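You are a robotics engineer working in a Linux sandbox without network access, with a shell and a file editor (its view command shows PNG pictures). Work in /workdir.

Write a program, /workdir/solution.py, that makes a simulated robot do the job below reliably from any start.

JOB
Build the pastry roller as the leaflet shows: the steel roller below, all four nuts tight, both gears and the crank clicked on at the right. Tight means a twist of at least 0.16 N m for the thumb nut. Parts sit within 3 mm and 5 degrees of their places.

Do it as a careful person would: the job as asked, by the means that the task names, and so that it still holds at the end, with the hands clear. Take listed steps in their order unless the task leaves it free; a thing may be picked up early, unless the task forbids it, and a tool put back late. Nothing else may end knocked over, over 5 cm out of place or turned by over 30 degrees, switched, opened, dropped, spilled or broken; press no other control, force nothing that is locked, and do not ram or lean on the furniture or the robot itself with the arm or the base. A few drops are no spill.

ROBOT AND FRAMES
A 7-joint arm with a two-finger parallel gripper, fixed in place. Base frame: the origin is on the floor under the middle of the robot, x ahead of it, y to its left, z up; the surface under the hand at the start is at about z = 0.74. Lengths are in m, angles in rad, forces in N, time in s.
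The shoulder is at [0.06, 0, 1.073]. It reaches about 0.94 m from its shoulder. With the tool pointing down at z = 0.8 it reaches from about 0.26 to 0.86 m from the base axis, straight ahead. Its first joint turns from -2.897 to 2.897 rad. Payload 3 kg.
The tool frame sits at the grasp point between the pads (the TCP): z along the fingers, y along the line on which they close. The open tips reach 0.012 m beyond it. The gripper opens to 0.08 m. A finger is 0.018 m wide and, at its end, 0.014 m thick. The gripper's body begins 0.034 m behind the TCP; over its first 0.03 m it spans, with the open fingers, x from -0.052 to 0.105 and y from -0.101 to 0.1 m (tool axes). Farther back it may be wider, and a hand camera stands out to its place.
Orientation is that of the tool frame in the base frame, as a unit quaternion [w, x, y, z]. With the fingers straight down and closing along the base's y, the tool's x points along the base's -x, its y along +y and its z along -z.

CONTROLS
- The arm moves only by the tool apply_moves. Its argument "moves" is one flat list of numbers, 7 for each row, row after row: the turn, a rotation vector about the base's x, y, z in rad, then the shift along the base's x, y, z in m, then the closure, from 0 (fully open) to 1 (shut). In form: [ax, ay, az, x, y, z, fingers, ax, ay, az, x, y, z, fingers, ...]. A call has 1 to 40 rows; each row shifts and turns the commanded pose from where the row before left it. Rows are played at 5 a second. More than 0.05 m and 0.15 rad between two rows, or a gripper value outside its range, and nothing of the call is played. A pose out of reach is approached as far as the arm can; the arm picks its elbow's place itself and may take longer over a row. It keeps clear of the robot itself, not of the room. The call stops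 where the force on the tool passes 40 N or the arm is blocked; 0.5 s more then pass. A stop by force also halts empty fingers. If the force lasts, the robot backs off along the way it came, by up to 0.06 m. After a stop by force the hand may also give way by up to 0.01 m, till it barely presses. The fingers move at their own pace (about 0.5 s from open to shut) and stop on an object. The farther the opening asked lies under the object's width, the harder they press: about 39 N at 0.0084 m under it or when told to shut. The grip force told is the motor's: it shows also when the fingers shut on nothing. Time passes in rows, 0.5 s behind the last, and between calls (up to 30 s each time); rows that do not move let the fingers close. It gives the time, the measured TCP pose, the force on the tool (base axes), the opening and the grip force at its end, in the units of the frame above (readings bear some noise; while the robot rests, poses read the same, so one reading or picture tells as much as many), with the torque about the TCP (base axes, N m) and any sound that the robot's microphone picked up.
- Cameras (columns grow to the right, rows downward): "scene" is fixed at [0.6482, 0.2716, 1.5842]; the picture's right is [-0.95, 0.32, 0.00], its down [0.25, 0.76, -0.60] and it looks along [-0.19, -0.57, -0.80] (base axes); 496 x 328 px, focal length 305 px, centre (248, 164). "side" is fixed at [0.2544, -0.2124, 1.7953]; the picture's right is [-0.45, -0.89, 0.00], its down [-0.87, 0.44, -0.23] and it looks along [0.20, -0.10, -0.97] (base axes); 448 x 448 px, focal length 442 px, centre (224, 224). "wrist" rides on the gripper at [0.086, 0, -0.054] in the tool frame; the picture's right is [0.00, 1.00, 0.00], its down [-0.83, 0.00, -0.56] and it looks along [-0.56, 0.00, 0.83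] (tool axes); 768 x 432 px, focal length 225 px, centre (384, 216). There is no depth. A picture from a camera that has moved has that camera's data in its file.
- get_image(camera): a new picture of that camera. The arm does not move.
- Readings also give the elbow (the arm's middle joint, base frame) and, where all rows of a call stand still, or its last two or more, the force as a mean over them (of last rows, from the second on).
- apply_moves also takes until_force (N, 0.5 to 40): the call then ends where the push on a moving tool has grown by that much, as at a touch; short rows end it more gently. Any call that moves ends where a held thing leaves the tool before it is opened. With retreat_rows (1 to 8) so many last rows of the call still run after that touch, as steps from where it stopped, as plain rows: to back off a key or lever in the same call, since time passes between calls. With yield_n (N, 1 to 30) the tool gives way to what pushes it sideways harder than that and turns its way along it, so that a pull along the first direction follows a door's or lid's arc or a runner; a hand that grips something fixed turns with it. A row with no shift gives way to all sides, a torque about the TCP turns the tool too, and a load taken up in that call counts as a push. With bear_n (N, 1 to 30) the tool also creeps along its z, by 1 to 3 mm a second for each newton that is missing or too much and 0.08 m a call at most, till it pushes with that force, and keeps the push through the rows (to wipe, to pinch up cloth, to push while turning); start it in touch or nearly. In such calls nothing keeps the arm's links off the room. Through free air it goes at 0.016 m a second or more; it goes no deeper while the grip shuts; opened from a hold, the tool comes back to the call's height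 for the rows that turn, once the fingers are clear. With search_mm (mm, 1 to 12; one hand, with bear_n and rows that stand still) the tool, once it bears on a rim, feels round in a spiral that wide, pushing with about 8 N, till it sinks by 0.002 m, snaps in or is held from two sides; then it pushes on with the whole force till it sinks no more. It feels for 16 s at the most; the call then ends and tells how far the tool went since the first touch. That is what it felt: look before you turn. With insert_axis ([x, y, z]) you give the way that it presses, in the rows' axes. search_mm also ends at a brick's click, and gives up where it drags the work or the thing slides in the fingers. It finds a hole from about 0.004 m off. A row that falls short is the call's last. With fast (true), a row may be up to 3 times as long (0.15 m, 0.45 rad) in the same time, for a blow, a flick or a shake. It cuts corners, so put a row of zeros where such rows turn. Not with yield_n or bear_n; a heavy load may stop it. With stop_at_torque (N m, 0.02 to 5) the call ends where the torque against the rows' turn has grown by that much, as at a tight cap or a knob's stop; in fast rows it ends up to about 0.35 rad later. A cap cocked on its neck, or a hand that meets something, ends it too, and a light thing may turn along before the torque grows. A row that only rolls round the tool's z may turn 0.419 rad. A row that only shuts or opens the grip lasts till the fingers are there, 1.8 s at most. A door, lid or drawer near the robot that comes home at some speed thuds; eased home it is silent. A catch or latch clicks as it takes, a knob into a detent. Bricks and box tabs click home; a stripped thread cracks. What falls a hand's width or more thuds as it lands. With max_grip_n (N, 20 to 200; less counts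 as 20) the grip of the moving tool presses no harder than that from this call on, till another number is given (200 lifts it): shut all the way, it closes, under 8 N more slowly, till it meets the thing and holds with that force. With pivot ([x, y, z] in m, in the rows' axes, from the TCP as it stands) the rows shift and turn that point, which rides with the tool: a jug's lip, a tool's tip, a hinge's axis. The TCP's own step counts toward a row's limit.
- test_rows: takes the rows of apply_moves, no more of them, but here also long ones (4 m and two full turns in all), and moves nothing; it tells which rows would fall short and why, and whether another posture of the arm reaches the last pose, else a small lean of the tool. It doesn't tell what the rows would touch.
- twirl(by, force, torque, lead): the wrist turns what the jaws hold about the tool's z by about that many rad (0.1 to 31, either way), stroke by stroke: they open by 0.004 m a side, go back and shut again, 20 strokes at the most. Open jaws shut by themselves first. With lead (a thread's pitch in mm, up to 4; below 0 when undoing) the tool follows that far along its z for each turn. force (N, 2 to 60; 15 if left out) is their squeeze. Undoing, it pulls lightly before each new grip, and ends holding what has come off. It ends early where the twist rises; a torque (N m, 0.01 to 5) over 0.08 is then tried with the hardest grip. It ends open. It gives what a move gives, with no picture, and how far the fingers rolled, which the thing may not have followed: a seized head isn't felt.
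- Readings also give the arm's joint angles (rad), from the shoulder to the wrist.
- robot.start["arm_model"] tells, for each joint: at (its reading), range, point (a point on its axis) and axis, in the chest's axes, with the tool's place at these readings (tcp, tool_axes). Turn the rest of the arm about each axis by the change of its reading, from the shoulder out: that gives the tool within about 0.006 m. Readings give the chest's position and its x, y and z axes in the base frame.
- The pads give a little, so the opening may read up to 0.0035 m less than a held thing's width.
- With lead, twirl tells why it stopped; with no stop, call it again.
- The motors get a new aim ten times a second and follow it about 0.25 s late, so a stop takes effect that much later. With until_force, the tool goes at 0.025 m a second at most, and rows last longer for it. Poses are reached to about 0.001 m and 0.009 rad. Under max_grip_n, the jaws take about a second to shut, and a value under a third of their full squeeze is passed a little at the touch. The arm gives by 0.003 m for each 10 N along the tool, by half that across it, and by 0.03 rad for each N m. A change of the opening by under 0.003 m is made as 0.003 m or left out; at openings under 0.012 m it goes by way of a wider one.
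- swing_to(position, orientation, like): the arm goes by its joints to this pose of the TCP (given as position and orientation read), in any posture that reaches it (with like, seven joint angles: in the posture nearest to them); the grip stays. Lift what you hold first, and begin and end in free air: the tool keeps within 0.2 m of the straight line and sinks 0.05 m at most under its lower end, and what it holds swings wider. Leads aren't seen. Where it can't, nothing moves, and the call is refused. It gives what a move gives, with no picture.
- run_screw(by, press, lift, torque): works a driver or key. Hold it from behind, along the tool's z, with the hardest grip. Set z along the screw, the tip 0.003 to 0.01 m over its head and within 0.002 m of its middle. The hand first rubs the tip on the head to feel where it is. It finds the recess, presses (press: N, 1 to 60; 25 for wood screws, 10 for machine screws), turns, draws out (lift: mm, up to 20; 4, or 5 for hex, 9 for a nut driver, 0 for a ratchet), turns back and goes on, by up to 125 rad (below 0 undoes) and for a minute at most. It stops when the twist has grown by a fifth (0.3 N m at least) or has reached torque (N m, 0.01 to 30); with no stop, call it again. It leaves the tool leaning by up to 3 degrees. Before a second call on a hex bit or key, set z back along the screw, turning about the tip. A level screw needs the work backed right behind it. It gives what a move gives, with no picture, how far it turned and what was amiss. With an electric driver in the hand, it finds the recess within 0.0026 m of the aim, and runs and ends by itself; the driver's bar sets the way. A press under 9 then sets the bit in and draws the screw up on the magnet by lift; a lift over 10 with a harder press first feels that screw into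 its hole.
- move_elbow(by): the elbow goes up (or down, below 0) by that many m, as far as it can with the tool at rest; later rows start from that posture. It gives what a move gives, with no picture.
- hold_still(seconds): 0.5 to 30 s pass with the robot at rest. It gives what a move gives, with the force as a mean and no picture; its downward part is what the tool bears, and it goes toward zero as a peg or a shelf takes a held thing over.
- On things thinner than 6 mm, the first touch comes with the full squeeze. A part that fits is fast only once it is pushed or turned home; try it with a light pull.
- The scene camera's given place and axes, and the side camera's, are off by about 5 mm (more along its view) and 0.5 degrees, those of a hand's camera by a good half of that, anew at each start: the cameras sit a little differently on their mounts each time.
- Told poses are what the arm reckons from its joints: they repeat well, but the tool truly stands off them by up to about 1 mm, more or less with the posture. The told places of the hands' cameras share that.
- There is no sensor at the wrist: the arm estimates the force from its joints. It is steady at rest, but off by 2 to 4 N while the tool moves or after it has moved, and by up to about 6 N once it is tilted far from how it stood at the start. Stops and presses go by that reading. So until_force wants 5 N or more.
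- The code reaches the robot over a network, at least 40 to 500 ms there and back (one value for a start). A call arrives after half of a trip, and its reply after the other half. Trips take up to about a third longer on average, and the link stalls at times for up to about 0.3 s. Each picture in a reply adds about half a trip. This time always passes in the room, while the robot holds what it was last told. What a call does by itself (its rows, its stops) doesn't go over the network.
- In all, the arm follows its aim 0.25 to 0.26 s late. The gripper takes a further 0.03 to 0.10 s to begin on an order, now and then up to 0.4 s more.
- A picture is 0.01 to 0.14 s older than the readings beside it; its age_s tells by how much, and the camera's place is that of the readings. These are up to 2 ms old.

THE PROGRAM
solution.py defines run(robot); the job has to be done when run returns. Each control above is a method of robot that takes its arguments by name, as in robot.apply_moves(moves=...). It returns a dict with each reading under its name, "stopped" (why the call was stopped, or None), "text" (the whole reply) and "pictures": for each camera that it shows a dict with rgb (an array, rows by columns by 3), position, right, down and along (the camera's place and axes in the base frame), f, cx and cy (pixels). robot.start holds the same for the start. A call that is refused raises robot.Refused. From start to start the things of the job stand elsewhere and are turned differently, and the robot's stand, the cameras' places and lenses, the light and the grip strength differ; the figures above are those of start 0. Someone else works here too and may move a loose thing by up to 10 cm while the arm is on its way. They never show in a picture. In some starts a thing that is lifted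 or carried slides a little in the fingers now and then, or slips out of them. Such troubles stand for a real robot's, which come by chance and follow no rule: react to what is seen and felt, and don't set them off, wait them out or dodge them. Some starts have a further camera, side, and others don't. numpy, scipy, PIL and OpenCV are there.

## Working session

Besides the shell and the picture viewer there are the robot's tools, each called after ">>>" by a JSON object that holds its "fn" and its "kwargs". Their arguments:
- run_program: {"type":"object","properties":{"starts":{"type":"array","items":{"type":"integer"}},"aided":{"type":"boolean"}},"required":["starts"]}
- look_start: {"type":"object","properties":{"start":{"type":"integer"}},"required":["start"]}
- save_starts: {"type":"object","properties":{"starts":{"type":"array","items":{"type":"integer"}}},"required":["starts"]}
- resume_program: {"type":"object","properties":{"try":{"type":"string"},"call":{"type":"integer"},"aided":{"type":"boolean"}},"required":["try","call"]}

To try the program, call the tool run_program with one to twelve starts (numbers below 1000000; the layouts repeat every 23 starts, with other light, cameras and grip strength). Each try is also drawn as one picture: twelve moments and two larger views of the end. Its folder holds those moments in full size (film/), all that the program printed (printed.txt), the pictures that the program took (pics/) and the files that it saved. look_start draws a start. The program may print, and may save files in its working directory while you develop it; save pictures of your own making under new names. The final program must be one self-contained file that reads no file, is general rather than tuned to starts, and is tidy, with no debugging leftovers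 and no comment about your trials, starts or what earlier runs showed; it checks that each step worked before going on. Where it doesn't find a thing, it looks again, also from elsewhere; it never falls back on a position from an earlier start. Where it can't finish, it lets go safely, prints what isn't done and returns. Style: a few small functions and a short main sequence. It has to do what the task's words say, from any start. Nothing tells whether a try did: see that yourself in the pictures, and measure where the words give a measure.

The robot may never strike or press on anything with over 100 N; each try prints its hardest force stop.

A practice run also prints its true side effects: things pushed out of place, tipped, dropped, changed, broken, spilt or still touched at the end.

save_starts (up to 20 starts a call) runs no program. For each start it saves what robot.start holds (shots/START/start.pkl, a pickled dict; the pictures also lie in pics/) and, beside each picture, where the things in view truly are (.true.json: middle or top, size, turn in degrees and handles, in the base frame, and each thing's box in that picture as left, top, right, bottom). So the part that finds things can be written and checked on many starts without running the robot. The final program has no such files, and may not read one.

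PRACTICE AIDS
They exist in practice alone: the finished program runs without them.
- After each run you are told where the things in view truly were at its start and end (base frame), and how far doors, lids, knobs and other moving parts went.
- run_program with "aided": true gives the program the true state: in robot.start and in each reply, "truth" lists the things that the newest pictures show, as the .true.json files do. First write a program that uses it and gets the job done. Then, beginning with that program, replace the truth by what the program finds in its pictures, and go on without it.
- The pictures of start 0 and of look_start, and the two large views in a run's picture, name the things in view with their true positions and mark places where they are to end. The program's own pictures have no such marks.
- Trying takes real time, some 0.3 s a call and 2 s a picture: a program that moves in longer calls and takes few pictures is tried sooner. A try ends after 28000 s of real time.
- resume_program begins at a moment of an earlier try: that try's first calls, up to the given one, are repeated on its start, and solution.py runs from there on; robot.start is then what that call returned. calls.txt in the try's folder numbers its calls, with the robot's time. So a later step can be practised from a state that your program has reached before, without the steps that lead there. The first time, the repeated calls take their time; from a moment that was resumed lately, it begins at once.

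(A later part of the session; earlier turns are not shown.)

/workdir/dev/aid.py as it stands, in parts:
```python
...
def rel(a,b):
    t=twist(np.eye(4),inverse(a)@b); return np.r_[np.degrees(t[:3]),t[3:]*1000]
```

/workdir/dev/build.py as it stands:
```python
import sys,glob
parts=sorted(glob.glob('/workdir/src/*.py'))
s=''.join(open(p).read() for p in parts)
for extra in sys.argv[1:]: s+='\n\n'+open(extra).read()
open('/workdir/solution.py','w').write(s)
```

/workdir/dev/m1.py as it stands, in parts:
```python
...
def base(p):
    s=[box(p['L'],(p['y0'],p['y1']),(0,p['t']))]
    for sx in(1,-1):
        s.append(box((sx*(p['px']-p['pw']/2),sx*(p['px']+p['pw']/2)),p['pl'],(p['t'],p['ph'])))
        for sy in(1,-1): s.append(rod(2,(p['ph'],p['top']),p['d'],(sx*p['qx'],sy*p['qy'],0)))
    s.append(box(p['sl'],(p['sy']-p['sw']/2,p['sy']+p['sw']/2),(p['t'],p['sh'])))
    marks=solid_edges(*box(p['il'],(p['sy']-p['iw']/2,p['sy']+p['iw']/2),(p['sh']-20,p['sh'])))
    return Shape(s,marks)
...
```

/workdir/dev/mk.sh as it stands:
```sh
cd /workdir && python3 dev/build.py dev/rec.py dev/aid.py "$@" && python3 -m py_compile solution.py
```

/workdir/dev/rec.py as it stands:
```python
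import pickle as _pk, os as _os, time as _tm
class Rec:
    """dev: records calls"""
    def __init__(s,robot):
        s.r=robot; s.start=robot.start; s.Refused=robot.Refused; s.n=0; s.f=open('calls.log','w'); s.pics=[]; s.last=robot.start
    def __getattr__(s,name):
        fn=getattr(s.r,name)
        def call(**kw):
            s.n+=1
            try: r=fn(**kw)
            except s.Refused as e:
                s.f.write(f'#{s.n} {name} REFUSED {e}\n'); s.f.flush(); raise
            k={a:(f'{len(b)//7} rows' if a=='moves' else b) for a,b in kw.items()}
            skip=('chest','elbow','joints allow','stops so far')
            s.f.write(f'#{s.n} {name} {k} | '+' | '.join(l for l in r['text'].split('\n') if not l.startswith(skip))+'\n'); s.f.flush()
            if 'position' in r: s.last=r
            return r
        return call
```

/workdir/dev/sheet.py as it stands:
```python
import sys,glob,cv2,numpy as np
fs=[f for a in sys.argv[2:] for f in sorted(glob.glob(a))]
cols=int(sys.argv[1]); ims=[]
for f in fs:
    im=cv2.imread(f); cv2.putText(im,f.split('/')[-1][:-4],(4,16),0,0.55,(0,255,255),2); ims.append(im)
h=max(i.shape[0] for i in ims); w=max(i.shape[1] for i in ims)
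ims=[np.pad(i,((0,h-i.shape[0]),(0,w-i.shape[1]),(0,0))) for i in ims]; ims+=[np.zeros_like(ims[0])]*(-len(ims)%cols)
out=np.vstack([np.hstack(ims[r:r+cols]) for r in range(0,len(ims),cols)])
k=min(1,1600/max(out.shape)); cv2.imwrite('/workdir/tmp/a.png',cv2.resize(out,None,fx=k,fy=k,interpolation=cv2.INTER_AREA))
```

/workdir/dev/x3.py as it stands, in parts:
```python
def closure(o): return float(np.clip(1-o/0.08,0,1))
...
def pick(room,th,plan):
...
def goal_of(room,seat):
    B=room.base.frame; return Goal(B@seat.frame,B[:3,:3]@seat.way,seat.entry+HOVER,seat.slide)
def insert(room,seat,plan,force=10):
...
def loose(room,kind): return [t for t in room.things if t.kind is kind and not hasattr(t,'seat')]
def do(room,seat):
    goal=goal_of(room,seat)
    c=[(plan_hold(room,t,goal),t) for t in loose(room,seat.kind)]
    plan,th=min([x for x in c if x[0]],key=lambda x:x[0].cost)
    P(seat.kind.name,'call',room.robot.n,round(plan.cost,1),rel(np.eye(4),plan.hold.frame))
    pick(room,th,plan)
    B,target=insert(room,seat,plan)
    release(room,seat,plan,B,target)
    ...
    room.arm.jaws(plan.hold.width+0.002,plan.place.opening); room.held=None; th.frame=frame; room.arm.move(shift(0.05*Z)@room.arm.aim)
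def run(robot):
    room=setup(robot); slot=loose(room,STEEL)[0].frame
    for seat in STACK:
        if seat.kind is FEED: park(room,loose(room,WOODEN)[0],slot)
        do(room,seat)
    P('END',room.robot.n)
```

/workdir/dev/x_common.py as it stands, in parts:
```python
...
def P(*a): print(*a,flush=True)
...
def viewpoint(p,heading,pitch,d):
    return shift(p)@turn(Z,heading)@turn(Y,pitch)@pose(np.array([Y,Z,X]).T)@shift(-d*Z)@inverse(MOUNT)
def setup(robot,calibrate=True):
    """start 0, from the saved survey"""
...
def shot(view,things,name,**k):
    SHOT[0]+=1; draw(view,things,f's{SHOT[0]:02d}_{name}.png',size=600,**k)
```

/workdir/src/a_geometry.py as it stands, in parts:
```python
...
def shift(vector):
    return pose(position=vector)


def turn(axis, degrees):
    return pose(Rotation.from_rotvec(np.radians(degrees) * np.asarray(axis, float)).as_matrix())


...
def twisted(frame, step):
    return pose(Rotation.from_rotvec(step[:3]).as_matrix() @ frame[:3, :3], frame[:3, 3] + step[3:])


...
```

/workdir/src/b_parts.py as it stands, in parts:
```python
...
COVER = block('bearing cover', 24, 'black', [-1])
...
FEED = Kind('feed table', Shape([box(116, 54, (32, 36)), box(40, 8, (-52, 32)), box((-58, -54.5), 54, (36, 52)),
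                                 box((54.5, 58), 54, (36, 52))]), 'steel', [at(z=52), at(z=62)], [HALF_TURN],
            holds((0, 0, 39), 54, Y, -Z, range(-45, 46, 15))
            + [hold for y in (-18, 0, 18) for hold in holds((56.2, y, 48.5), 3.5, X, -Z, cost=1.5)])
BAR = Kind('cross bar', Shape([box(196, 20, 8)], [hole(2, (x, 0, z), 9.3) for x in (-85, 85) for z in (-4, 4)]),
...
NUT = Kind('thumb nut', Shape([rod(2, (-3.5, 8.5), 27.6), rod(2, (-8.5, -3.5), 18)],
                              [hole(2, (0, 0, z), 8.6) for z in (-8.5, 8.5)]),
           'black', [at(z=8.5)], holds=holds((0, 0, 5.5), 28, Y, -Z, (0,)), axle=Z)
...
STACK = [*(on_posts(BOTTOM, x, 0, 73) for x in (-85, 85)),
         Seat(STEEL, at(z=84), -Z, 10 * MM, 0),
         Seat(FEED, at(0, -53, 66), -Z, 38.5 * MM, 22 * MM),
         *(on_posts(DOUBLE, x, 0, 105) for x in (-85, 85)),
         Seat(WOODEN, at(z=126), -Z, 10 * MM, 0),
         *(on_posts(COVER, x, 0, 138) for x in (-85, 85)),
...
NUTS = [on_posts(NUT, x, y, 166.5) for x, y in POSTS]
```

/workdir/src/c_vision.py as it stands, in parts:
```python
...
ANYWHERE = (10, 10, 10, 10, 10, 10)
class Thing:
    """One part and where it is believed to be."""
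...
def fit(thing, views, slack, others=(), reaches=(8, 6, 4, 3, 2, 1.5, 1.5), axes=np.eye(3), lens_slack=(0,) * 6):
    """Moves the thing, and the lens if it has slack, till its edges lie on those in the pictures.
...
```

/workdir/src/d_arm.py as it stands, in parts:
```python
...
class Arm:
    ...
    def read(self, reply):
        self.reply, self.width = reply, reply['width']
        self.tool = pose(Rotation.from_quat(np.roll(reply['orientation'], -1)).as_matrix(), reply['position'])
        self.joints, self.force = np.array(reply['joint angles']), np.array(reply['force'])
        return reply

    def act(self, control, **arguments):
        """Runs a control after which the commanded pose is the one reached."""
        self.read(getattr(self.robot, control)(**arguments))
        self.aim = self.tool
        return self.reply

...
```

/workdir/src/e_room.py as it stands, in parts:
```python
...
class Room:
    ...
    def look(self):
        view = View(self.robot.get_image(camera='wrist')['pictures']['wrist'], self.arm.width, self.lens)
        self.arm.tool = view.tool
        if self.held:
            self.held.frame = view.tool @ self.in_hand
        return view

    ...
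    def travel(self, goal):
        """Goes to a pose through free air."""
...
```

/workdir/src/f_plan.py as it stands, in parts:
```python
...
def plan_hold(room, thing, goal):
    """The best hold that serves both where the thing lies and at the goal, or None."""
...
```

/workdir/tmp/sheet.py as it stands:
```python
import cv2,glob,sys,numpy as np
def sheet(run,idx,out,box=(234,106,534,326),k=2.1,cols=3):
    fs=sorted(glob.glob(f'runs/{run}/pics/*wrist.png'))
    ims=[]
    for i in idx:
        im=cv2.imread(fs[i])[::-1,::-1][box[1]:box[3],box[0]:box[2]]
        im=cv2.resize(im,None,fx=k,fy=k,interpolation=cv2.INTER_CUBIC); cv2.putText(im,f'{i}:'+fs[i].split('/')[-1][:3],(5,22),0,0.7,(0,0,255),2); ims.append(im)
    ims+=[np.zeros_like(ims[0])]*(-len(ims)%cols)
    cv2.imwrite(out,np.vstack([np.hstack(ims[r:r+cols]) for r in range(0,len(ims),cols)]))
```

>>> {"fn": "run_program", "kwargs": {"starts": [23], "aided": true}}

```text
start 23: the program crashed; ended at 277 s after 173 calls; force stops 0; side effects: none; picture: runs/012_start23/film.png
truly, at the start (base frame, m): roller base middle [0.518, -0.405, 0.826], turned -135.0 degrees; bottom bearing middle [0.612, -0.235, 0.751], turned -64.0 degrees; bottom bearing middle [0.826, -0.346, 0.751], turned 141.0 degrees; double bearing middle [0.66, -0.31, 0.761], turned -87.0 degrees; double bearing middle [0.764, -0.385, 0.761], turned -140.0 degrees; bearing cover middle [0.67, -0.144, 0.752], turned -119.0 degrees; bearing cover middle [0.672, 0.017, 0.752], turned -148.0 degrees; steel roller middle [0.367, -0.251, 0.768], turned 136.0 degrees; wooden roller middle [0.427, -0.293, 0.768], turned 136.0 degrees; feed table middle [0.804, -0.23, 0.792], turned 11.0 degrees; cross bar middle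 [0.542, -0.062, 0.756], turned -135.0 degrees; cross bar middle [0.579, -0.099, 0.756], turned -135.0 degrees; yellow gear middle [0.212, -0.531, 0.768], turned 133.0 degrees; blue gear middle [0.174, -0.566, 0.768], turned 133.0 degrees; thumb nut middle [0.288, -0.392, 0.748], turned 125.0 degrees; thumb nut middle [0.209, -0.427, 0.748], turned -31.0 degrees
truly, at the end (base frame, m): roller base middle [0.518, -0.405, 0.826], turned -135.0 degrees; bottom bearing middle [0.58, -0.347, 0.813], turned -135.0 degrees; bottom bearing middle [0.46, -0.467, 0.813], turned 45.0 degrees; double bearing middle [0.58, -0.347, 0.845], turned -135.0 degrees; double bearing middle [0.46, -0.467, 0.845], turned -135.0 degrees; bearing cover middle [0.58, -0.347, 0.877], turned -135.0 degrees; bearing cover middle [0.67, 0.008, 0.752], turned -147.0 degrees; steel roller middle [0.506, -0.421, 0.824], turned 135.0 degrees; wooden roller middle [0.514, -0.413, 0.865], turned 135.0 degrees; feed table middle [0.765, -0.257, 0.757], turned 26.0 degrees; cross bar middle [0.542, -0.062, 0.756], turned -135.0 degrees; cross bar middle [0.579, -0.099, 0.756], turned -135.0 degrees; yellow gear middle [0.212, -0.531, 0.768], turned 133.0 degrees; blue gear middle [0.174, -0.566, 0.768], turned 133.0 degrees; thumb nut middle [0.288, -0.392, 0.748], turned 125.0 degrees; thumb nut middle [0.209, -0.427, 0.748], turned -31.0 degrees
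 -0.5]
   err [ 0.  -0.3 -0.2  1.  -0.2 -0.6]
  b4 held 0.62 [-0.   0.1  0.   0.   0.  -0. ] base 0 [0. 0. 0. 0. 0. 0.] bias [-0.  -0.8 -1. ]
   err [ 0.  -0.3 -0.2 -0.2  0.6  0.6]
  in held 0.65 [-0.  0. -0.  0.  0.  0.] base 0.72 [ 0.   0.  -0.1 -0.4 -0.2  0.1] bias [-0.3 -0.4 -4. ]
  in False [-1.5 -1.2  3.8] [ 0.2 -0.4 -0.1  0.1  0.5 -0. ] short 0.0
  rel []
  after 0.64 [ 0.  -0.3 -0.2 -0.1  0.4 -0. ]
bearing cover call 147 0.8 [127.28 127.28   0.     0.     0.     7.  ]
 relook 0.86 [ 0.02 -0.   -0.21 -0.02  0.74 -0.06]
 at None [ 0.06  0.29  0.37  0.2  -0.32  0.39]
 width 0.0156 41.0 [ 1.6 -0.8  0.8] None
 lift None [ 0.4  0.5 -1.5]
  lifted held 0.77 [ 0.  -0.9 -0.2 -0.8 -0.1 -0.6] base 0 [0. 0. 0. 0. 0. 0.] bias [ 0.7 -1.2 -0.8]
  hover held 0.79 [-0.  -0.   0.  -0.1 -0.   0. ] base 0.75 [ 0.   0.  -0.1  0.   0.2  0.1] bias [ 0.2 -1.6 -0.9]
  b14 held 0.76 [ 0.  0. -0.  0.  0.  0.] base 0 [0. 0. 0. 0. 0. 0.] bias [ 0.2 -1.4 -0.4]
   err [ 0.2  0.3  0.  -0.1 -0.  -0.5]
  b4 held 0.77 [-0.1  0.  -0.  -0.   0.  -0. ] base 0 [0. 0. 0. 0. 0. 0.] bias [-0.1 -1.2 -0.5]
   err [ 0.2  0.2  0.1  0.1 -0.4  0.1]
  in held 0.63 [-0.1 -0.9 -0.4  0.1  0.3 -0.9] base 0.57 [ 0.  -0.  -0.1 -0.   0.1 -0.5] bias [ 0.2 -1.1 -1.6]
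  in False [ 2.9 -0.3  0. ] [-1.   0.   0.1 -0.1  0.2 17.8] short 0.015833333333333328
  rel []
  after 0.81 [-0.5  0.5 -0.4 -0.5 -1.8 -1.8]
bearing cover call 165 0.8 [ 127.28 -127.28    0.      0.      0.      7.  ]
 relook 0.91 [-0.04 -0.   -0.1  -0.22 -0.56  0.06]
 at None [ 0.24  0.19  0.35 -0.09  0.02  0.96]
 width 0.0156 40.7 [-0.8 -1.7  0. ] None
 lift None [ 0.1 -1.   0.2]
  lifted held 0.94 [-0.1 -0.5 -0.2 -0.4 -0.1 -1.2] base 0 [0. 0. 0. 0. 0. 0.] bias [ 0.5 -0.7 -0.6]
Traceback (most recent call last):
  File "solution.py", line 840, in run
    do(room,seat)
    ~~^^^^^^^^^^^
  File "solution.py", line 829, in do
    B,target=insert(room,seat,plan)
             ~~~~~~^^^^^^^^^^^^^^^^
  File "solution.py", line 808, in insert
    room.travel(tool_at(room.base.frame,seat.entry+HOVER))
    ~~~~~~~~~~~^^^^^^^^^^^^^^^^^^^^^^^^^^^^^^^^^^^^^^^^^^^
  File "solution.py", line 590, in travel
    raise Trouble(stopped)
<run_path>.Trouble: stopped in row 5: the held thing left the tool; the commanded pose is now the measured one
```

```bash
cd /workdir && grep -v "held.*base 0 " runs/012_start23/printed.txt | head -75 | cut -c1-150;  grep -n "stopped\|ound\|heard" runs/012_start23/calls.log | sed 's/|.*joint angles[^|]*|/|/' | cut -c1-250
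```

```text
calib 0.8081819062420313 [ 0.05 -0.03 -0.11 -0.05 -0.06  0.18] [ 0.24 -0.28 -0.23  0.37  0.52  3.17]
bottom bearing call 10 1.4 [127.28 127.28   0.     0.     0.     6.  ]
 relook 0.93 [ 0.04  0.   -0.08  0.13  0.7   0.05]
 at None [-0.03  0.28 -0.26 -0.08 -0.18 -1.09]
 width 0.0159 41.0 [ 0.8 -2.   0.6] None
 lift None [-0.8 -0.8 -2.4]
  hover held 0.99 [ 0.2  0.1  0.1 -0.  -0.1 -0. ] base 0.76 [ 0.  -0.  -0.1  0.4  0.4 -0.3] bias [ 0.2  0.4 -0.7]
   err [-0.1  0.2  0.3  0.6  0.2 -0.3]
   err [-0.   0.1 -0.2  0.1  0.3  0.2]
  in held 0.67 [-0.2  0.7  0.3 -0.1 -0.1  0.8] base 0.62 [-0.  -0.1 -0.  -0.  -0.   0.2] bias [ 0.1 -0.6 -0.3]
  in False [ 2.1  0.3 -0.5] [ 0.7 -0.1 -0.5 -0.1  0.1 50.6] short 0.05160714285714287
  rel []
  after 0.9 [ 0.2  0.4  0.6 -0.2 -0.8  0.9]
bottom bearing call 28 6.4 [ 127.28 -127.28    0.      0.      0.      6.  ]
 relook 0.95 [-0.05 -0.    0.05  0.42 -0.17  0.14]
 at None [ 0.09 -0.2  -0.05  0.04 -0.16 -0.6 ]
 width 0.0159 41.0 [1.4 0.1 3.4] None
 lift None [-0.8 -1.1 -1.4]
  hover held 0.44 [-0.6  1.3 -0.4 -1.3 -0.1  2.4] base 0.63 [ 0.   0.   0.1 -0.6  0.2 -0.7] bias [-1.  -0.3 -0.6]
   err [ 0.6  0.5 -0.2  0.5 -1.3  0.1]
   err [-1.   0.3 -0.  -0.2  0.7 -0.1]
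  in held 0.45 [-0.  -0.3  0.1  0.7  0.   0.3] base 0.55 [ 0.   0.1 -0.  -0.4 -0.   0.7] bias [-0.1 -0.1  0.2]
  in True [ 2.5 -0.6 -1.5] [-0.2  0.3 -0.   0.4  0.7 88. ] short 0.05160714285714287
  rel []
  after 0.97 [ 1.6  0.5 -0.1 -0.6  0.3 -1.3]
steel roller call 46 1.3 [180.   0.   0.   0.   0.   0.]
 relook 0.56 [-0.    0.03 -0.33 -0.46  0.08  0.26]
 at None [ 0.29  0.19 -0.23  0.02 -0.5   0.01]
 width 0.0393 41.3 [ 0.5  0.2 -0.6] None
 lift None [ 0.7 -0.5 -3.7]
  hover held 0.55 [-0.  -0.6 -0.   0.4  0.1 -0.4] base 0.67 [ 0.   0.1 -0.1 -0.5  0.1 -0.6] bias [ 1.  -1.2 -0.3]
   err [ 0.3  0.1 -0.2 -0.1  0.5 -0.2]
   err [ 0.3 -0.1 -0.2  0.5 -0.4  0.5]
  in held 0.6 [ 0.  -0.1 -0.   0.1  0.   0.1] base 0.75 [ 0.   0.  -0.2 -0.5 -0.2 -0.5] bias [ 0.1 -0.2 -0.2]
  in True [-0.5 -0.6 -3.1] [ 0.3  0.1 -0.1  0.2  0.4  1.5] short 0.0
  rel []
  after 0.61 [ 0.  -0.1 -0.2 -0.5  0.6  0.7]
 relook 0.66 [-0.   -0.01 -0.05 -0.74  0.46  0.12]
 at None [ 0.01  0.05 -0.02 -0.18  0.1   0.44]
 width 0.0391 40.6 [0.5 0.1 1.1] None
 lift None [ 1.3 -2.5 -1.9]
park True [ 0.3 -1.2 -2.5]
feed table call 75 0.8 [  0. 180.   0.   0.   0.  39.]
 relook 0.05 [-0.   -0.01 -0.93  1.17  2.34  0.04]
 at None [ 0.23  0.19 -0.12 -0.04 -0.17 -0.85]
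 width 0.0 32.2 [ 0.2 -1.1 -0.3] None
 lift None [ 0.5 -1.1  0.3]
  hover held 0.1 [-0.5 -1.5 -1.3 -2.4 -0.1 -1.4] base 0.78 [ 0.   0.1 -0.  -0.3 -0.  -0.8] bias [-0.5 -1.7  0.1]
   err [ 0.1  2.8 -0.3 -3.9  0.2  0.2]
   err [-1.2  1.  -0.2 -1.7 -0.1  0.7]
  in held 0.03 [-0.1 -0.  -0.  -0.6  0.  -0.1] base 0.54 [ 0.  -0.   0.  -0.2  0.2 -0.1] bias [-0.1 -1.   0.3]
  in False [ 0.6 -2.8  0.6] [-0.2  0.2 -0.1 -0.3 -0.4 12.3] short 0.01257142857142857
  rel []
  after 0.28 [-14.    3.6  -0.5  -5.3  -9.8   0.9]
double bearing call 93 1.5 [ 127.28 -127.28    0.      0.     15.     15.8 ]
 relook 0.84 [-0.   -0.    0.05  0.17  0.42  0.21]
 at None [ 0.08 -0.02  0.12  0.1   0.67  0.01]
 width 0.0156 40.9 [-1.4 -2.3  0.1] None
 lift None [ 0.4 -1.6 -0.6]
  hover held 0.85 [ 0.1  0.1 -0.   0.  -0.1 -0.1] base 0.78 [-0.  -0.  -0.1  0.   0.1 -0.1] bias [-0.4 -1.3  0. ]
   err [ 0.1 -0.3 -0.3  0.3 -0.3 -0. ]
   err [ 0.1 -0.3 -0.2  0.3  0.1 -0.2]
  in held 0.75 [-0.1 -0.1 -0.2  0.1  0.1  0.1] base 0.62 [ 0.  -0.  -0.   0.1  0.  -0.9] bias [-0.2 -0.9 -0.3]
  in False [-0.2  0.  -1.2] [ 0.2 -0.2 -0.  -0.3  0.3 21.9] short 0.021600000000000008
  rel []
  after 0.86 [ 0.   0.3 -0.3 -0.1  0.6  0.8]
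double bearing call 111 1.9 [  0.   -0.   90.    0.   33.  -15.8]
 relook 0.87 [0.03 0.   0.07 0.34 0.7  0.2 ]
 at None [ 0.04  0.27  0.31 -0.   -0.37  0.24]
 width 0.0156 41.3 [-0.2 -1.3 -0.8] None
 lift None [0.4 0.  0.4]
  hover held 1.0 [ 0.   0.  -0.1 -0.   0.1  0. ] base 0.71 [ 0.   0.   0.3 -0.3  0.5 -0.3] bias [ 0.  -1.1 -0.6]
   err [ 0.   0.1  0.3  0.   0.5 -0.2]
   err [ 0.1  0.1  0.3  0.2 -0.   0.2]
  in held 0.72 [ 0.5  0.1  0.2  0.5 -0.  -0.3] base 0.47 [ 0.  -0.  -0.1 -0.8  0.4 -1. ] bias [-0.1 -1.7 -0.5]
42:#42 apply_moves {'moves': '13 rows', 'until_force': 10} | stopped in row 8: the force on the tool changed by as much as was asked; the commanded pose now lies on the row's line, as far along as the tool got
60:#60 apply_moves {'moves': '4 rows', 'until_force': 10} | stopped in row 4: the force on the tool changed by as much as was asked; the commanded pose now lies on the row's line, as far along as the tool got
73:#73 apply_moves {'moves': '9 rows', 'until_force': 8} | stopped in row 9: the force on the tool changed by as much as was asked; the commanded pose now lies on the row's line, as far along as the tool got
173:#173 apply_moves {'moves': '40 rows'} | stopped in row 5: the held thing left the tool; the commanded pose is now the measured one
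```

View /workdir/runs/012_start23/film.png

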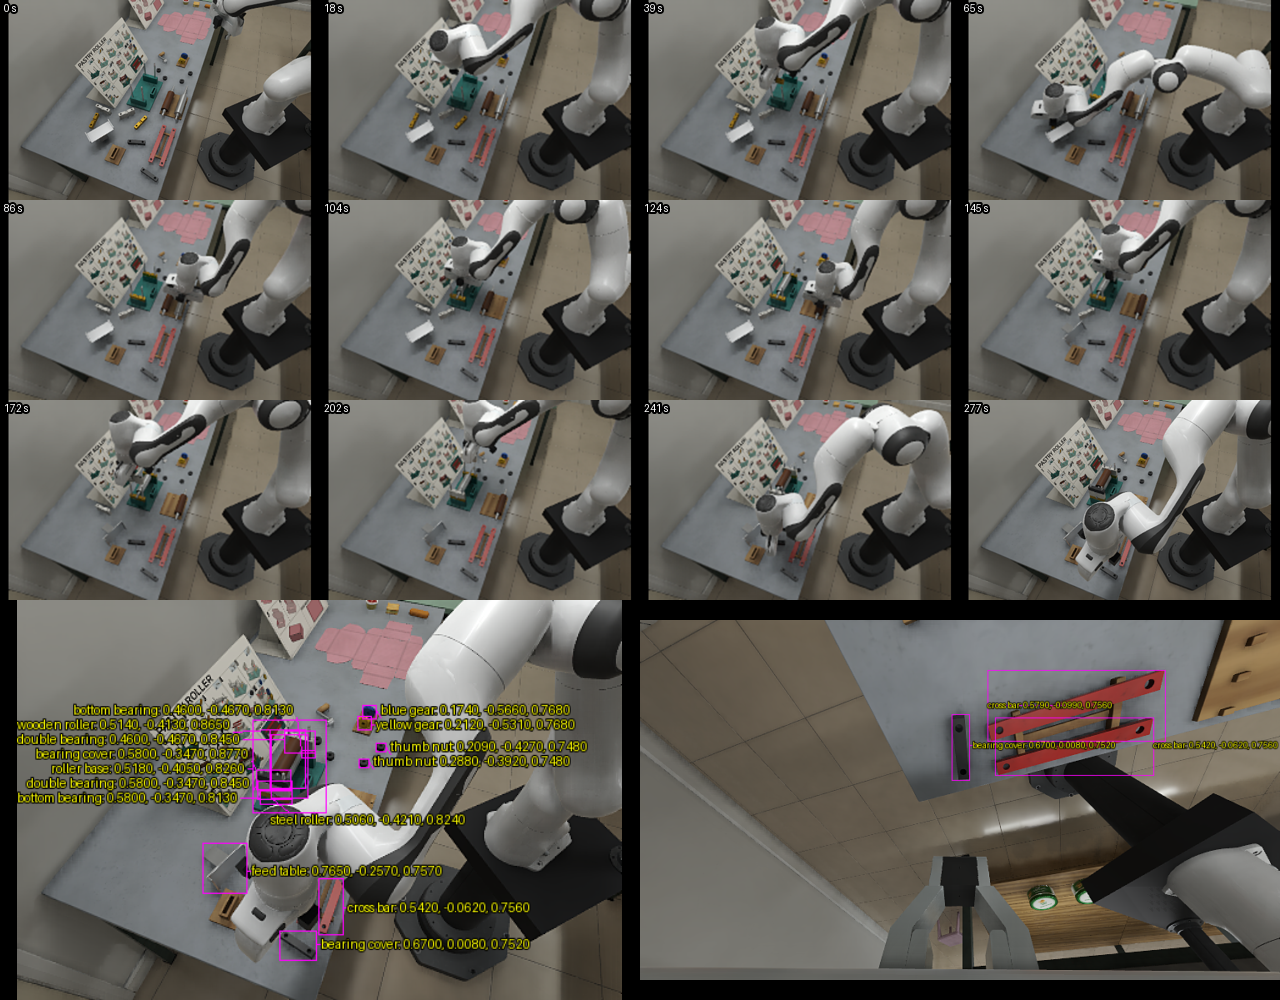

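```bash
cd /workdir && sed -n 74,81p runs/012_start23/calls.log | cut -c1-200; ls runs/012_start23/pics | grep png | tr '\n' ' '; ls runs/012_start23/ | tr '\n' ' '; grep -n "" runs/012_start23/calls.txt | sed -n 74,82p
```

```text
#74 apply_moves {'moves': '3 rows'} | t: 123.5 | position: [0.3792, -0.236, 0.7692] | orientation: [-0.003, -0.394, 0.919, 0.002] | force: [0.5, -0.9, -0.6] | mean force: [0.39, -1.05, -0.85] | torque
#75 apply_moves {'moves': '2 rows'} | t: 124.7 | position: [0.379, -0.2366, 0.8186] | orientation: [-0.002, -0.395, 0.919, 0.002] | force: [1.5, 0.1, 0.2] | torque: [0.03, 0.25, -0.05] | width: 0.0497
#76 apply_moves {'moves': '21 rows'} | t: 130.2 | position: [0.8049, -0.2286, 0.88] | orientation: [-0.002, -0.099, 0.995, -0.001] | force: [0.1, -1.6, -0.8] | torque: [0.22, 0.0, 0.09] | width: 0.063
#77 get_image {'camera': 'wrist'} | taken
#78 apply_moves {'moves': '5 rows', 'until_force': 10} | t: 133.3 | position: [0.8053, -0.2267, 0.8315] | orientation: [-0.002, -0.095, 0.995, -0.001] | force: [-0.2, -1.2, -0.9] | torque: [0.15, 0.05
#79 get_image {'camera': 'wrist'} | taken
#80 apply_moves {'moves': '7 rows'} | t: 136.2 | position: [0.8052, -0.2268, 0.8317] | orientation: [-0.002, -0.091, 0.996, -0.001] | force: [0.2, -1.1, -0.3] | mean force: [0.12, -1.06, -0.26] | torq
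#81 apply_moves {'moves': '4 rows'} | t: 137.8 | position: [0.8053, -0.2271, 0.8764] | orientation: [-0.002, -0.091, 0.996, 0.0] | force: [0.5, -1.1, 0.3] | torque: [0.16, 0.23, -0.11] | width: 0.0 | 
000_scene.png 000_side.png 000_wrist.png 003_wrist.png 005_wrist.png 008_wrist.png 010_wrist.png 013_wrist.png 016_wrist.png 018_wrist.png 022_wrist.png 025_wrist.png 027_wrist.png 029_wrist.png 032_wrist.png 035_wrist.png 038_wrist.png 040_wrist.png 044_wrist.png 047_wrist.png 049_wrist.png 051_wrist.png 054_wrist.png 057_wrist.png 060_wrist.png 062_wrist.png 066_wrist.png 069_wrist.png 071_wrist.png 073_wrist.png 076_wrist.png 079_wrist.png 082_wrist.png 084_wrist.png 088_wrist.png 096_wrist.png 098_wrist.png 102_wrist.png 104_wrist.png 107_wrist.png 109_wrist.png 111_wrist.png 114_wrist.png 118_wrist.png 120_wrist.png 123_wrist.png 126_wrist.png 128_wrist.png 130_wrist.png 132_wrist.png 136_wrist.png 138_wrist.png 141_wrist.png 144_wrist.png 146_wrist.png 149_wrist.png 151_wrist.png 153_wrist.png 156_wrist.png 159_wrist.png 161_wrist.png 164_wrist.png 167_wrist.png 169_wrist.png 171_wrist.png 173_wrist.png 176_wrist.png 179_wrist.png 181_wrist.png 184_wrist.png 186_wrist.png 188_wrist.png 191_wrist.png 193_wrist.png 196_wrist.png 198_wrist.png 201_wrist.png 204_wrist.png calls.log calls.txt film film.png pics printed.txt s01_pre.png s02_lifted.png s03_hover.png s04_in.png s05_after.png s06_pre.png s07_lifted.png s08_hover.png s09_in.png s10_after.png s11_pre.png s12_lifted.png s13_hover.png s14_in.png s15_after.png s16_pre.png s17_lifted.png s18_pre.png s19_lifted.png s20_hover.png s21_in.png s22_after.png s23_pre.png s24_lifted.png s25_hover.png s26_in.png s27_after.png s28_pre.png s29_lifted.png s30_hover.png s31_in.png s32_after.png s33_pre.png s34_lifted.png s35_hover.png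 s36_in.png s37_after.png s38_pre.png s39_lifted.png s40_hover.png s41_in.png s42_after.png s43_pre.png s44_lifted.png solution.py 74:74 123.5 s apply_moves
75:75 124.7 s apply_moves
76:76 130.2 s apply_moves
77:77 130.4 s get_image
78:78 133.3 s apply_moves
79:79 133.5 s get_image
80:80 136.2 s apply_moves
81:81 137.8 s apply_moves
82:82 138.0 s get_image
```

```bash
cd /workdir && python3 dev/sheet.py 2 runs/012_start23/pics/096_wrist.png runs/012_start23/pics/098_wrist.png runs/012_start23/s07_lifted.png runs/012_start23/s08_hover.png
```

```text
(no output)
```

View /workdir/tmp/a.png

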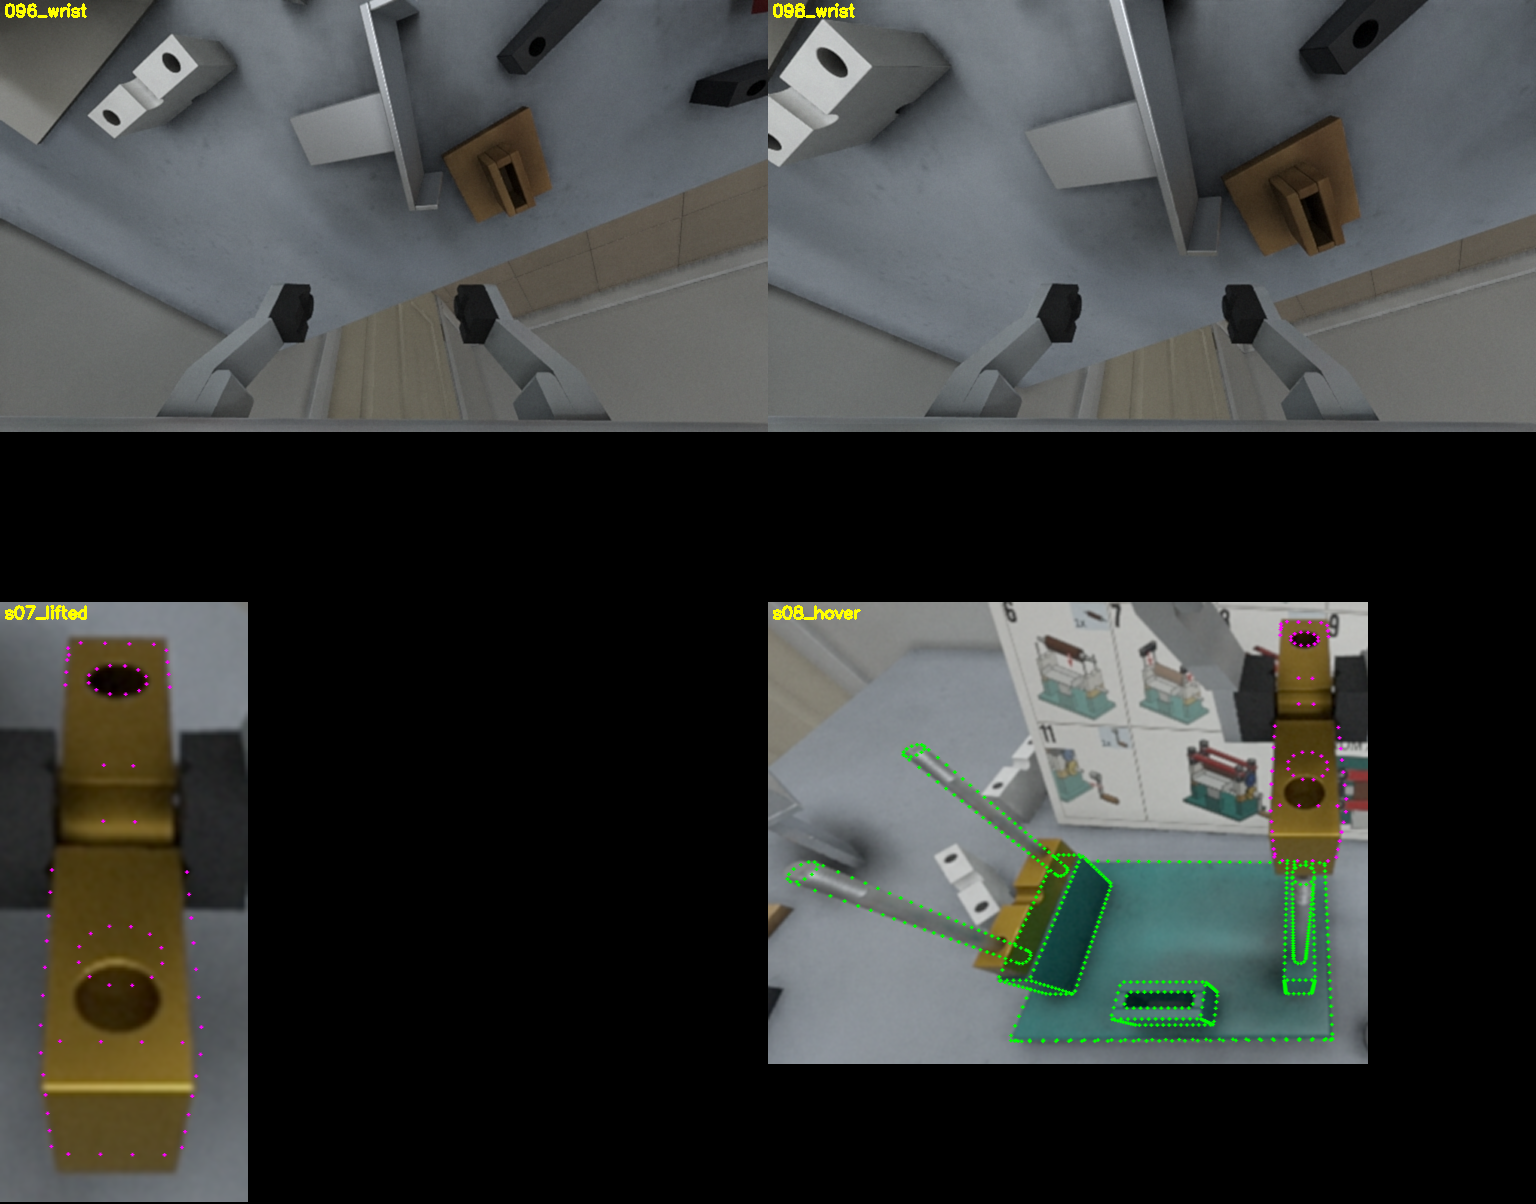

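```bash
cd /workdir
python3 - <<'E'
p='/workdir/dev/x3.py'; s=open(p).read()
s=s[:s.index('def run(robot)')]
s+='''def multi(th,views,frames,slack,others=(),**k):
    c=[]
    for f in frames:
        t=Thing(th.kind,f); c.append((fit(t,views,slack,others,**k),t))
    sh,t=max(c,key=lambda a:a[0]); th.frame=t.frame; return sh
def resume(robot,n):
    robot.start={**pickle.load(open('/workdir/shots/23/start.pkl','rb')),**robot.start}
    room=setup(robot,False); room.lens=twisted(np.eye(4),np.r_[np.radians([0.27,-0.28,-0.25]),0.00035,0.00065,0.00317])
    room.arm.closure=closure(room.arm.width)
    for seat in n:
        th=min(loose(room,seat.kind),key=lambda t:t.frame[1,3] if seat.kind is COVER else 0); th.seat=seat; th.frame=room.base.frame@seat.frame
    return room
'''
open('/workdir/dev/x3.py','w').write(s)
E
cat > dev/x4.py <<'E'
def run(robot):
    room=resume(robot,STACK[:3]+STACK[4:8]); arm=room.arm
    loose(room,COVER)[0].frame=shift([0.67,0.008,0.752])@turn(Z,-147)
    feed=loose(room,FEED)[0]; feed.frame=shift([0.765,-0.257,0.757])@turn(Z,26)@turn(X,74.7)
    vs=[]
    for h in (-20,30):
        room.travel(viewpoint(np.array([0.765,-0.257,0.75]),h,65,0.27)); vs.append(room.look())
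    sh=multi(feed,vs,[shift([0.765,-0.257,0.757])@turn(Z,y)@turn(X,74.7) for y in (26,206)],(5,5,10,10,10,5))
    P('feed',sh,rel(np.eye(4),feed.frame)); shot(vs[0],[feed],'feed')
    for seat in [STACK[3]]+STACK[8:]: do(room,seat)
    P('nuts',room.robot.n)
    seat=NUTS[2]; goal=goal_of(room,seat); th=loose(room,NUT)[0]; plan=plan_hold(room,th,goal)
    pick(room,th,plan); plan=plan._replace(place=plan.place._replace(short=seat.entry-0.004))
    B,target=insert(room,seat,plan,6)
    P('twirl',room.robot.n)
    r=arm.act('twirl',by=6.3,lead=2.0,torque=0.2); P(r['text'])
    v=room.look(); room.held=None; t2=Thing(NUT,th.frame); P(fit(t2,[v],ANYWHERE),rel(B@target,t2.frame)); shot(v,[t2],'nut')
E
sh dev/mk.sh dev/x_common.py dev/x3.py dev/x4.py
```

```text
(no output)
```

>>> {"fn": "resume_program", "kwargs": {"try": "012_start23", "call": 173, "aided": true}}

```text
start 23: the program crashed; ended at 287 s after 4 calls; force stops 0; side effects: none; picture: runs/013_start23/film.png
truly, at the start (base frame, m): roller base middle [0.518, -0.405, 0.826], turned -135.0 degrees; bottom bearing middle [0.612, -0.235, 0.751], turned -64.0 degrees; bottom bearing middle [0.826, -0.346, 0.751], turned 141.0 degrees; double bearing middle [0.66, -0.31, 0.761], turned -87.0 degrees; double bearing middle [0.764, -0.385, 0.761], turned -140.0 degrees; bearing cover middle [0.67, -0.144, 0.752], turned -119.0 degrees; bearing cover middle [0.672, 0.017, 0.752], turned -148.0 degrees; steel roller middle [0.367, -0.251, 0.768], turned 136.0 degrees; wooden roller middle [0.427, -0.293, 0.768], turned 136.0 degrees; feed table middle [0.804, -0.23, 0.792], turned 11.0 degrees; cross bar middle [0.542, -0.062, 0.756], turned -135.0 degrees; cross bar middle [0.579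, -0.099, 0.756], turned -135.0 degrees; yellow gear middle [0.212, -0.531, 0.768], turned 133.0 degrees; blue gear middle [0.174, -0.566, 0.768], turned 133.0 degrees; thumb nut middle [0.288, -0.392, 0.748], turned 125.0 degrees; thumb nut middle [0.209, -0.427, 0.748], turned -31.0 degrees
truly, at the end (base frame, m): roller base middle [0.518, -0.405, 0.826], turned -135.0 degrees; bottom bearing middle [0.58, -0.347, 0.813], turned -135.0 degrees; bottom bearing middle [0.46, -0.467, 0.813], turned 45.0 degrees; double bearing middle [0.58, -0.347, 0.845], turned -135.0 degrees; double bearing middle [0.46, -0.467, 0.845], turned -135.0 degrees; bearing cover middle [0.58, -0.347, 0.877], turned -135.0 degrees; bearing cover middle [0.67, 0.008, 0.752], turned -147.0 degrees; steel roller middle [0.506, -0.421, 0.824], turned 135.0 degrees; wooden roller middle [0.514, -0.413, 0.865], turned 135.0 degrees; feed table middle [0.765, -0.257, 0.757], turned 26.0 degrees; cross bar middle [0.542, -0.062, 0.756], turned -135.0 degrees; cross bar middle [0.579, -0.099, 0.756], turned -135.0 degrees; yellow gear middle [0.212, -0.531, 0.768], turned 133.0 degrees; blue gear middle [0.174, -0.566, 0.768], turned 133.0 degrees; thumb nut middle [0.288, -0.392, 0.748], turned 125.0 degrees; thumb nut middle [0.209, -0.427, 0.748], turned -31.0 degrees
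feed 0.6079920512730423 [  21.75  -94.43 -126.07  764.86 -256.76  757.69]
Traceback (most recent call last):
  File "solution.py", line 859, in run
    for seat in [STACK[3]]+STACK[8:]: do(room,seat)
                                      ~~^^^^^^^^^^^
  File "solution.py", line 826, in do
    plan,th=min([x for x in c if x[0]],key=lambda x:x[0].cost)
            ~~~^^^^^^^^^^^^^^^^^^^^^^^^^^^^^^^^^^^^^^^^^^^^^^^
ValueError: min() iterable argument is empty
```

```bash
cd /workdir && sed -i 's/for y in (-18, 0, 18) for hold in holds((56.2, y, 48.5), 3.5, X, -Z, cost=1.5)\])/for y in (-18, 0, 18) for z in (50, 53)\n               for hold in holds((56.2, y, z), 3.5, X, -Z, range(-90, 91, 15), z \/ 30)])/' src/b_parts.py && sh dev/mk.sh dev/x_common.py dev/x3.py dev/x4.py
```

```text
(no output)
```

>>> {"fn": "resume_program", "kwargs": {"try": "012_start23", "call": 173, "aided": true}}

```text
start 23: the program crashed; ended at 313 s after 12 calls; force stops 0; side effects: none; picture: runs/014_start23/film.png
truly, at the start (base frame, m): roller base middle [0.518, -0.405, 0.826], turned -135.0 degrees; bottom bearing middle [0.612, -0.235, 0.751], turned -64.0 degrees; bottom bearing middle [0.826, -0.346, 0.751], turned 141.0 degrees; double bearing middle [0.66, -0.31, 0.761], turned -87.0 degrees; double bearing middle [0.764, -0.385, 0.761], turned -140.0 degrees; bearing cover middle [0.67, -0.144, 0.752], turned -119.0 degrees; bearing cover middle [0.672, 0.017, 0.752], turned -148.0 degrees; steel roller middle [0.367, -0.251, 0.768], turned 136.0 degrees; wooden roller middle [0.427, -0.293, 0.768], turned 136.0 degrees; feed table middle [0.804, -0.23, 0.792], turned 11.0 degrees; cross bar middle [0.542, -0.062, 0.756], turned -135.0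 degrees; cross bar middle [0.579, -0.099, 0.756], turned -135.0 degrees; yellow gear middle [0.212, -0.531, 0.768], turned 133.0 degrees; blue gear middle [0.174, -0.566, 0.768], turned 133.0 degrees; thumb nut middle [0.288, -0.392, 0.748], turned 125.0 degrees; thumb nut middle [0.209, -0.427, 0.748], turned -31.0 degrees
truly, at the end (base frame, m): roller base middle [0.518, -0.405, 0.826], turned -135.0 degrees; bottom bearing middle [0.58, -0.347, 0.813], turned -135.0 degrees; bottom bearing middle [0.46, -0.467, 0.813], turned 45.0 degrees; double bearing middle [0.58, -0.347, 0.845], turned -135.0 degrees; double bearing middle [0.46, -0.467, 0.845], turned -135.0 degrees; bearing cover middle [0.58, -0.347, 0.877], turned -135.0 degrees; bearing cover middle [0.54, -0.466, 0.766], turned 61.0 degrees; steel roller middle [0.506, -0.421, 0.824], turned 135.0 degrees; wooden roller middle [0.514, -0.413, 0.865], turned 135.0 degrees; feed table middle [0.692, -0.238, 0.757], turned 30.0 degrees; cross bar middle [0.542, -0.062, 0.756], turned -135.0 degrees; cross bar middle [0.579, -0.099, 0.756], turned -135.0 degrees; yellow gear middle [0.212, -0.531, 0.768], turned 133.0 degrees; blue gear middle [0.174, -0.566, 0.768], turned 133.0 degrees; thumb nut middle [0.288, -0.392, 0.748], turned 125.0 degrees; thumb nut middle [0.209, -0.427, 0.748], turned -31.0 degrees
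feed 0.5173989778156871 [  21.69  -95.19 -126.57  765.21 -256.51  757.04]
feed table call 4 3.8 [127.28 127.28   0.    56.2   18.    53.  ]
 relook 0.57 [ 0.05 -1.07 -0.2  -2.09 -0.01 -1.62]
 at None [-0.17 -0.41 -0.02  0.31  0.08  0.45]
 width 0.0037 41.3 [1.7 0.6 2.5] None
 lift None [2.1 0.5 0.9]
  lifted held 0.63 [ 0.6  0.2 -0.   1.  -0.7 -0.2] base 0 [0. 0. 0. 0. 0. 0.] bias [-0.8  2.  -1.7]
Traceback (most recent call last):
  File "solution.py", line 860, in run
    for seat in [STACK[3]]+STACK[8:]: do(room,seat)
                                      ~~^^^^^^^^^^^
  File "solution.py", line 830, in do
    B,target=insert(room,seat,plan)
             ~~~~~~^^^^^^^^^^^^^^^^
  File "solution.py", line 809, in insert
    room.travel(tool_at(room.base.frame,seat.entry+HOVER))
    ~~~~~~~~~~~^^^^^^^^^^^^^^^^^^^^^^^^^^^^^^^^^^^^^^^^^^^
  File "solution.py", line 591, in travel
    raise Trouble(stopped)
<run_path>.Trouble: stopped in row 4: the held thing left the tool; the commanded pose is now the measured one
```

```bash
cd /workdir && cut -c1-330 runs/014_start23/calls.log | grep -v get_image; ls runs/014_start23/film; head -3 runs/014_start23/calls.txt; tail -14 runs/014_start23/calls.txt
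```

```text
#1 apply_moves {'moves': '14 rows'} | t: 289.1 | position: [0.729, -0.2449, 0.9268] | orientation: [-0.078, 0.174, 0.982, 0.014] | force: [0.5, -0.3, 0.2] | torque: [-0.13, -0.06, 0.11] | width: 0.0156 | finger_force: 0.1 | joint angles: [-0.529, 0.78, 0.258, 1.271, -0.185, 1.274, 0.093]
#3 apply_moves {'moves': '9 rows'} | t: 292.1 | position: [0.7325, -0.2765, 0.9266] | orientation: [-0.076, -0.259, 0.963, -0.019] | force: [0.2, 0.6, 1.1] | torque: [0.13, 0.0, 0.08] | width: 0.0156 | finger_force: 0.0 | joint angles: [-0.606, 0.813, 0.363, 1.25, -0.4, 1.248, -0.709]
#5 apply_moves {'moves': '19 rows'} | t: 303.6 | position: [0.6741, -0.1966, 0.8029] | orientation: [0.319, 0.674, -0.43, 0.509] | force: [1.3, -0.3, 1.7] | torque: [0.27, 0.61, -0.11] | width: 0.0126 | finger_force: 0.1 | joint angles: [-0.084, 0.737, -0.021, 1.972, -1.953, 1.082, -0.403]
#7 apply_moves {'moves': '5 rows', 'until_force': 10} | t: 306.8 | position: [0.6972, -0.2378, 0.7878] | orientation: [0.325, 0.672, -0.435, 0.503] | force: [1.3, -2.2, 2.3] | torque: [0.41, 0.58, -0.08] | width: 0.0126 | finger_force: 0.0 | joint angles: [-0.148, 0.831, -0.028, 1.834, -1.972, 1.035, -0.447]
#9 apply_moves {'moves': '7 rows'} | t: 309.5 | position: [0.6972, -0.2375, 0.7877] | orientation: [0.327, 0.672, -0.433, 0.503] | force: [1.7, 0.6, 2.5] | mean force: [1.74, -0.32, 2.56] | torque: [0.3, 0.49, -0.22] | width: 0.0037 | finger_force: 41.3 | joint angles: [-0.145, 0.831, -0.03, 1.834, -1.974, 1.038, -0.449]
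#10 apply_moves {'moves': '4 rows'} | t: 311.1 | position: [0.697, -0.2379, 0.8323] | orientation: [0.328, 0.671, -0.433, 0.505] | force: [2.1, 0.5, 0.9] | torque: [0.46, 0.69, -0.28] | width: 0.0037 | finger_force: 41.4 | joint angles: [-0.143, 0.724, -0.037, 1.895, -1.953, 1.019, -0.496]
#12 apply_moves {'moves': '40 rows'} | t: 313.2 | position: [0.7048, -0.2409, 0.9228] | orientation: [0.329, 0.67, -0.435, 0.503] | force: [1.6, -0.1, 2.3] | torque: [0.38, 0.5, -0.21] | width: 0.0 | finger_force: 29.4 | joint angles: [-0.145, 0.541, -0.045, 1.944, -1.876, 0.97, -0.648] | stopped in row 4: the held thing left th
00_275s.png
01_275s.png
02_289s.png
03_289s.png
04_289s.png
05_289s.png
06_307s.png
07_307s.png
08_307s.png
09_307s.png
10_313s.png
11_313s.png
1 6.0 s apply_moves
2 6.2 s get_image
3 9.7 s apply_moves
172 274.7 s get_image
173 283.9 s apply_moves
174 289.1 s apply_moves
175 289.3 s get_image
176 292.1 s apply_moves
177 292.3 s get_image
178 303.6 s apply_moves
179 303.9 s get_image
180 306.8 s apply_moves
181 307.0 s get_image
182 309.5 s apply_moves
183 311.1 s apply_moves
184 311.3 s get_image
185 313.2 s apply_moves
```

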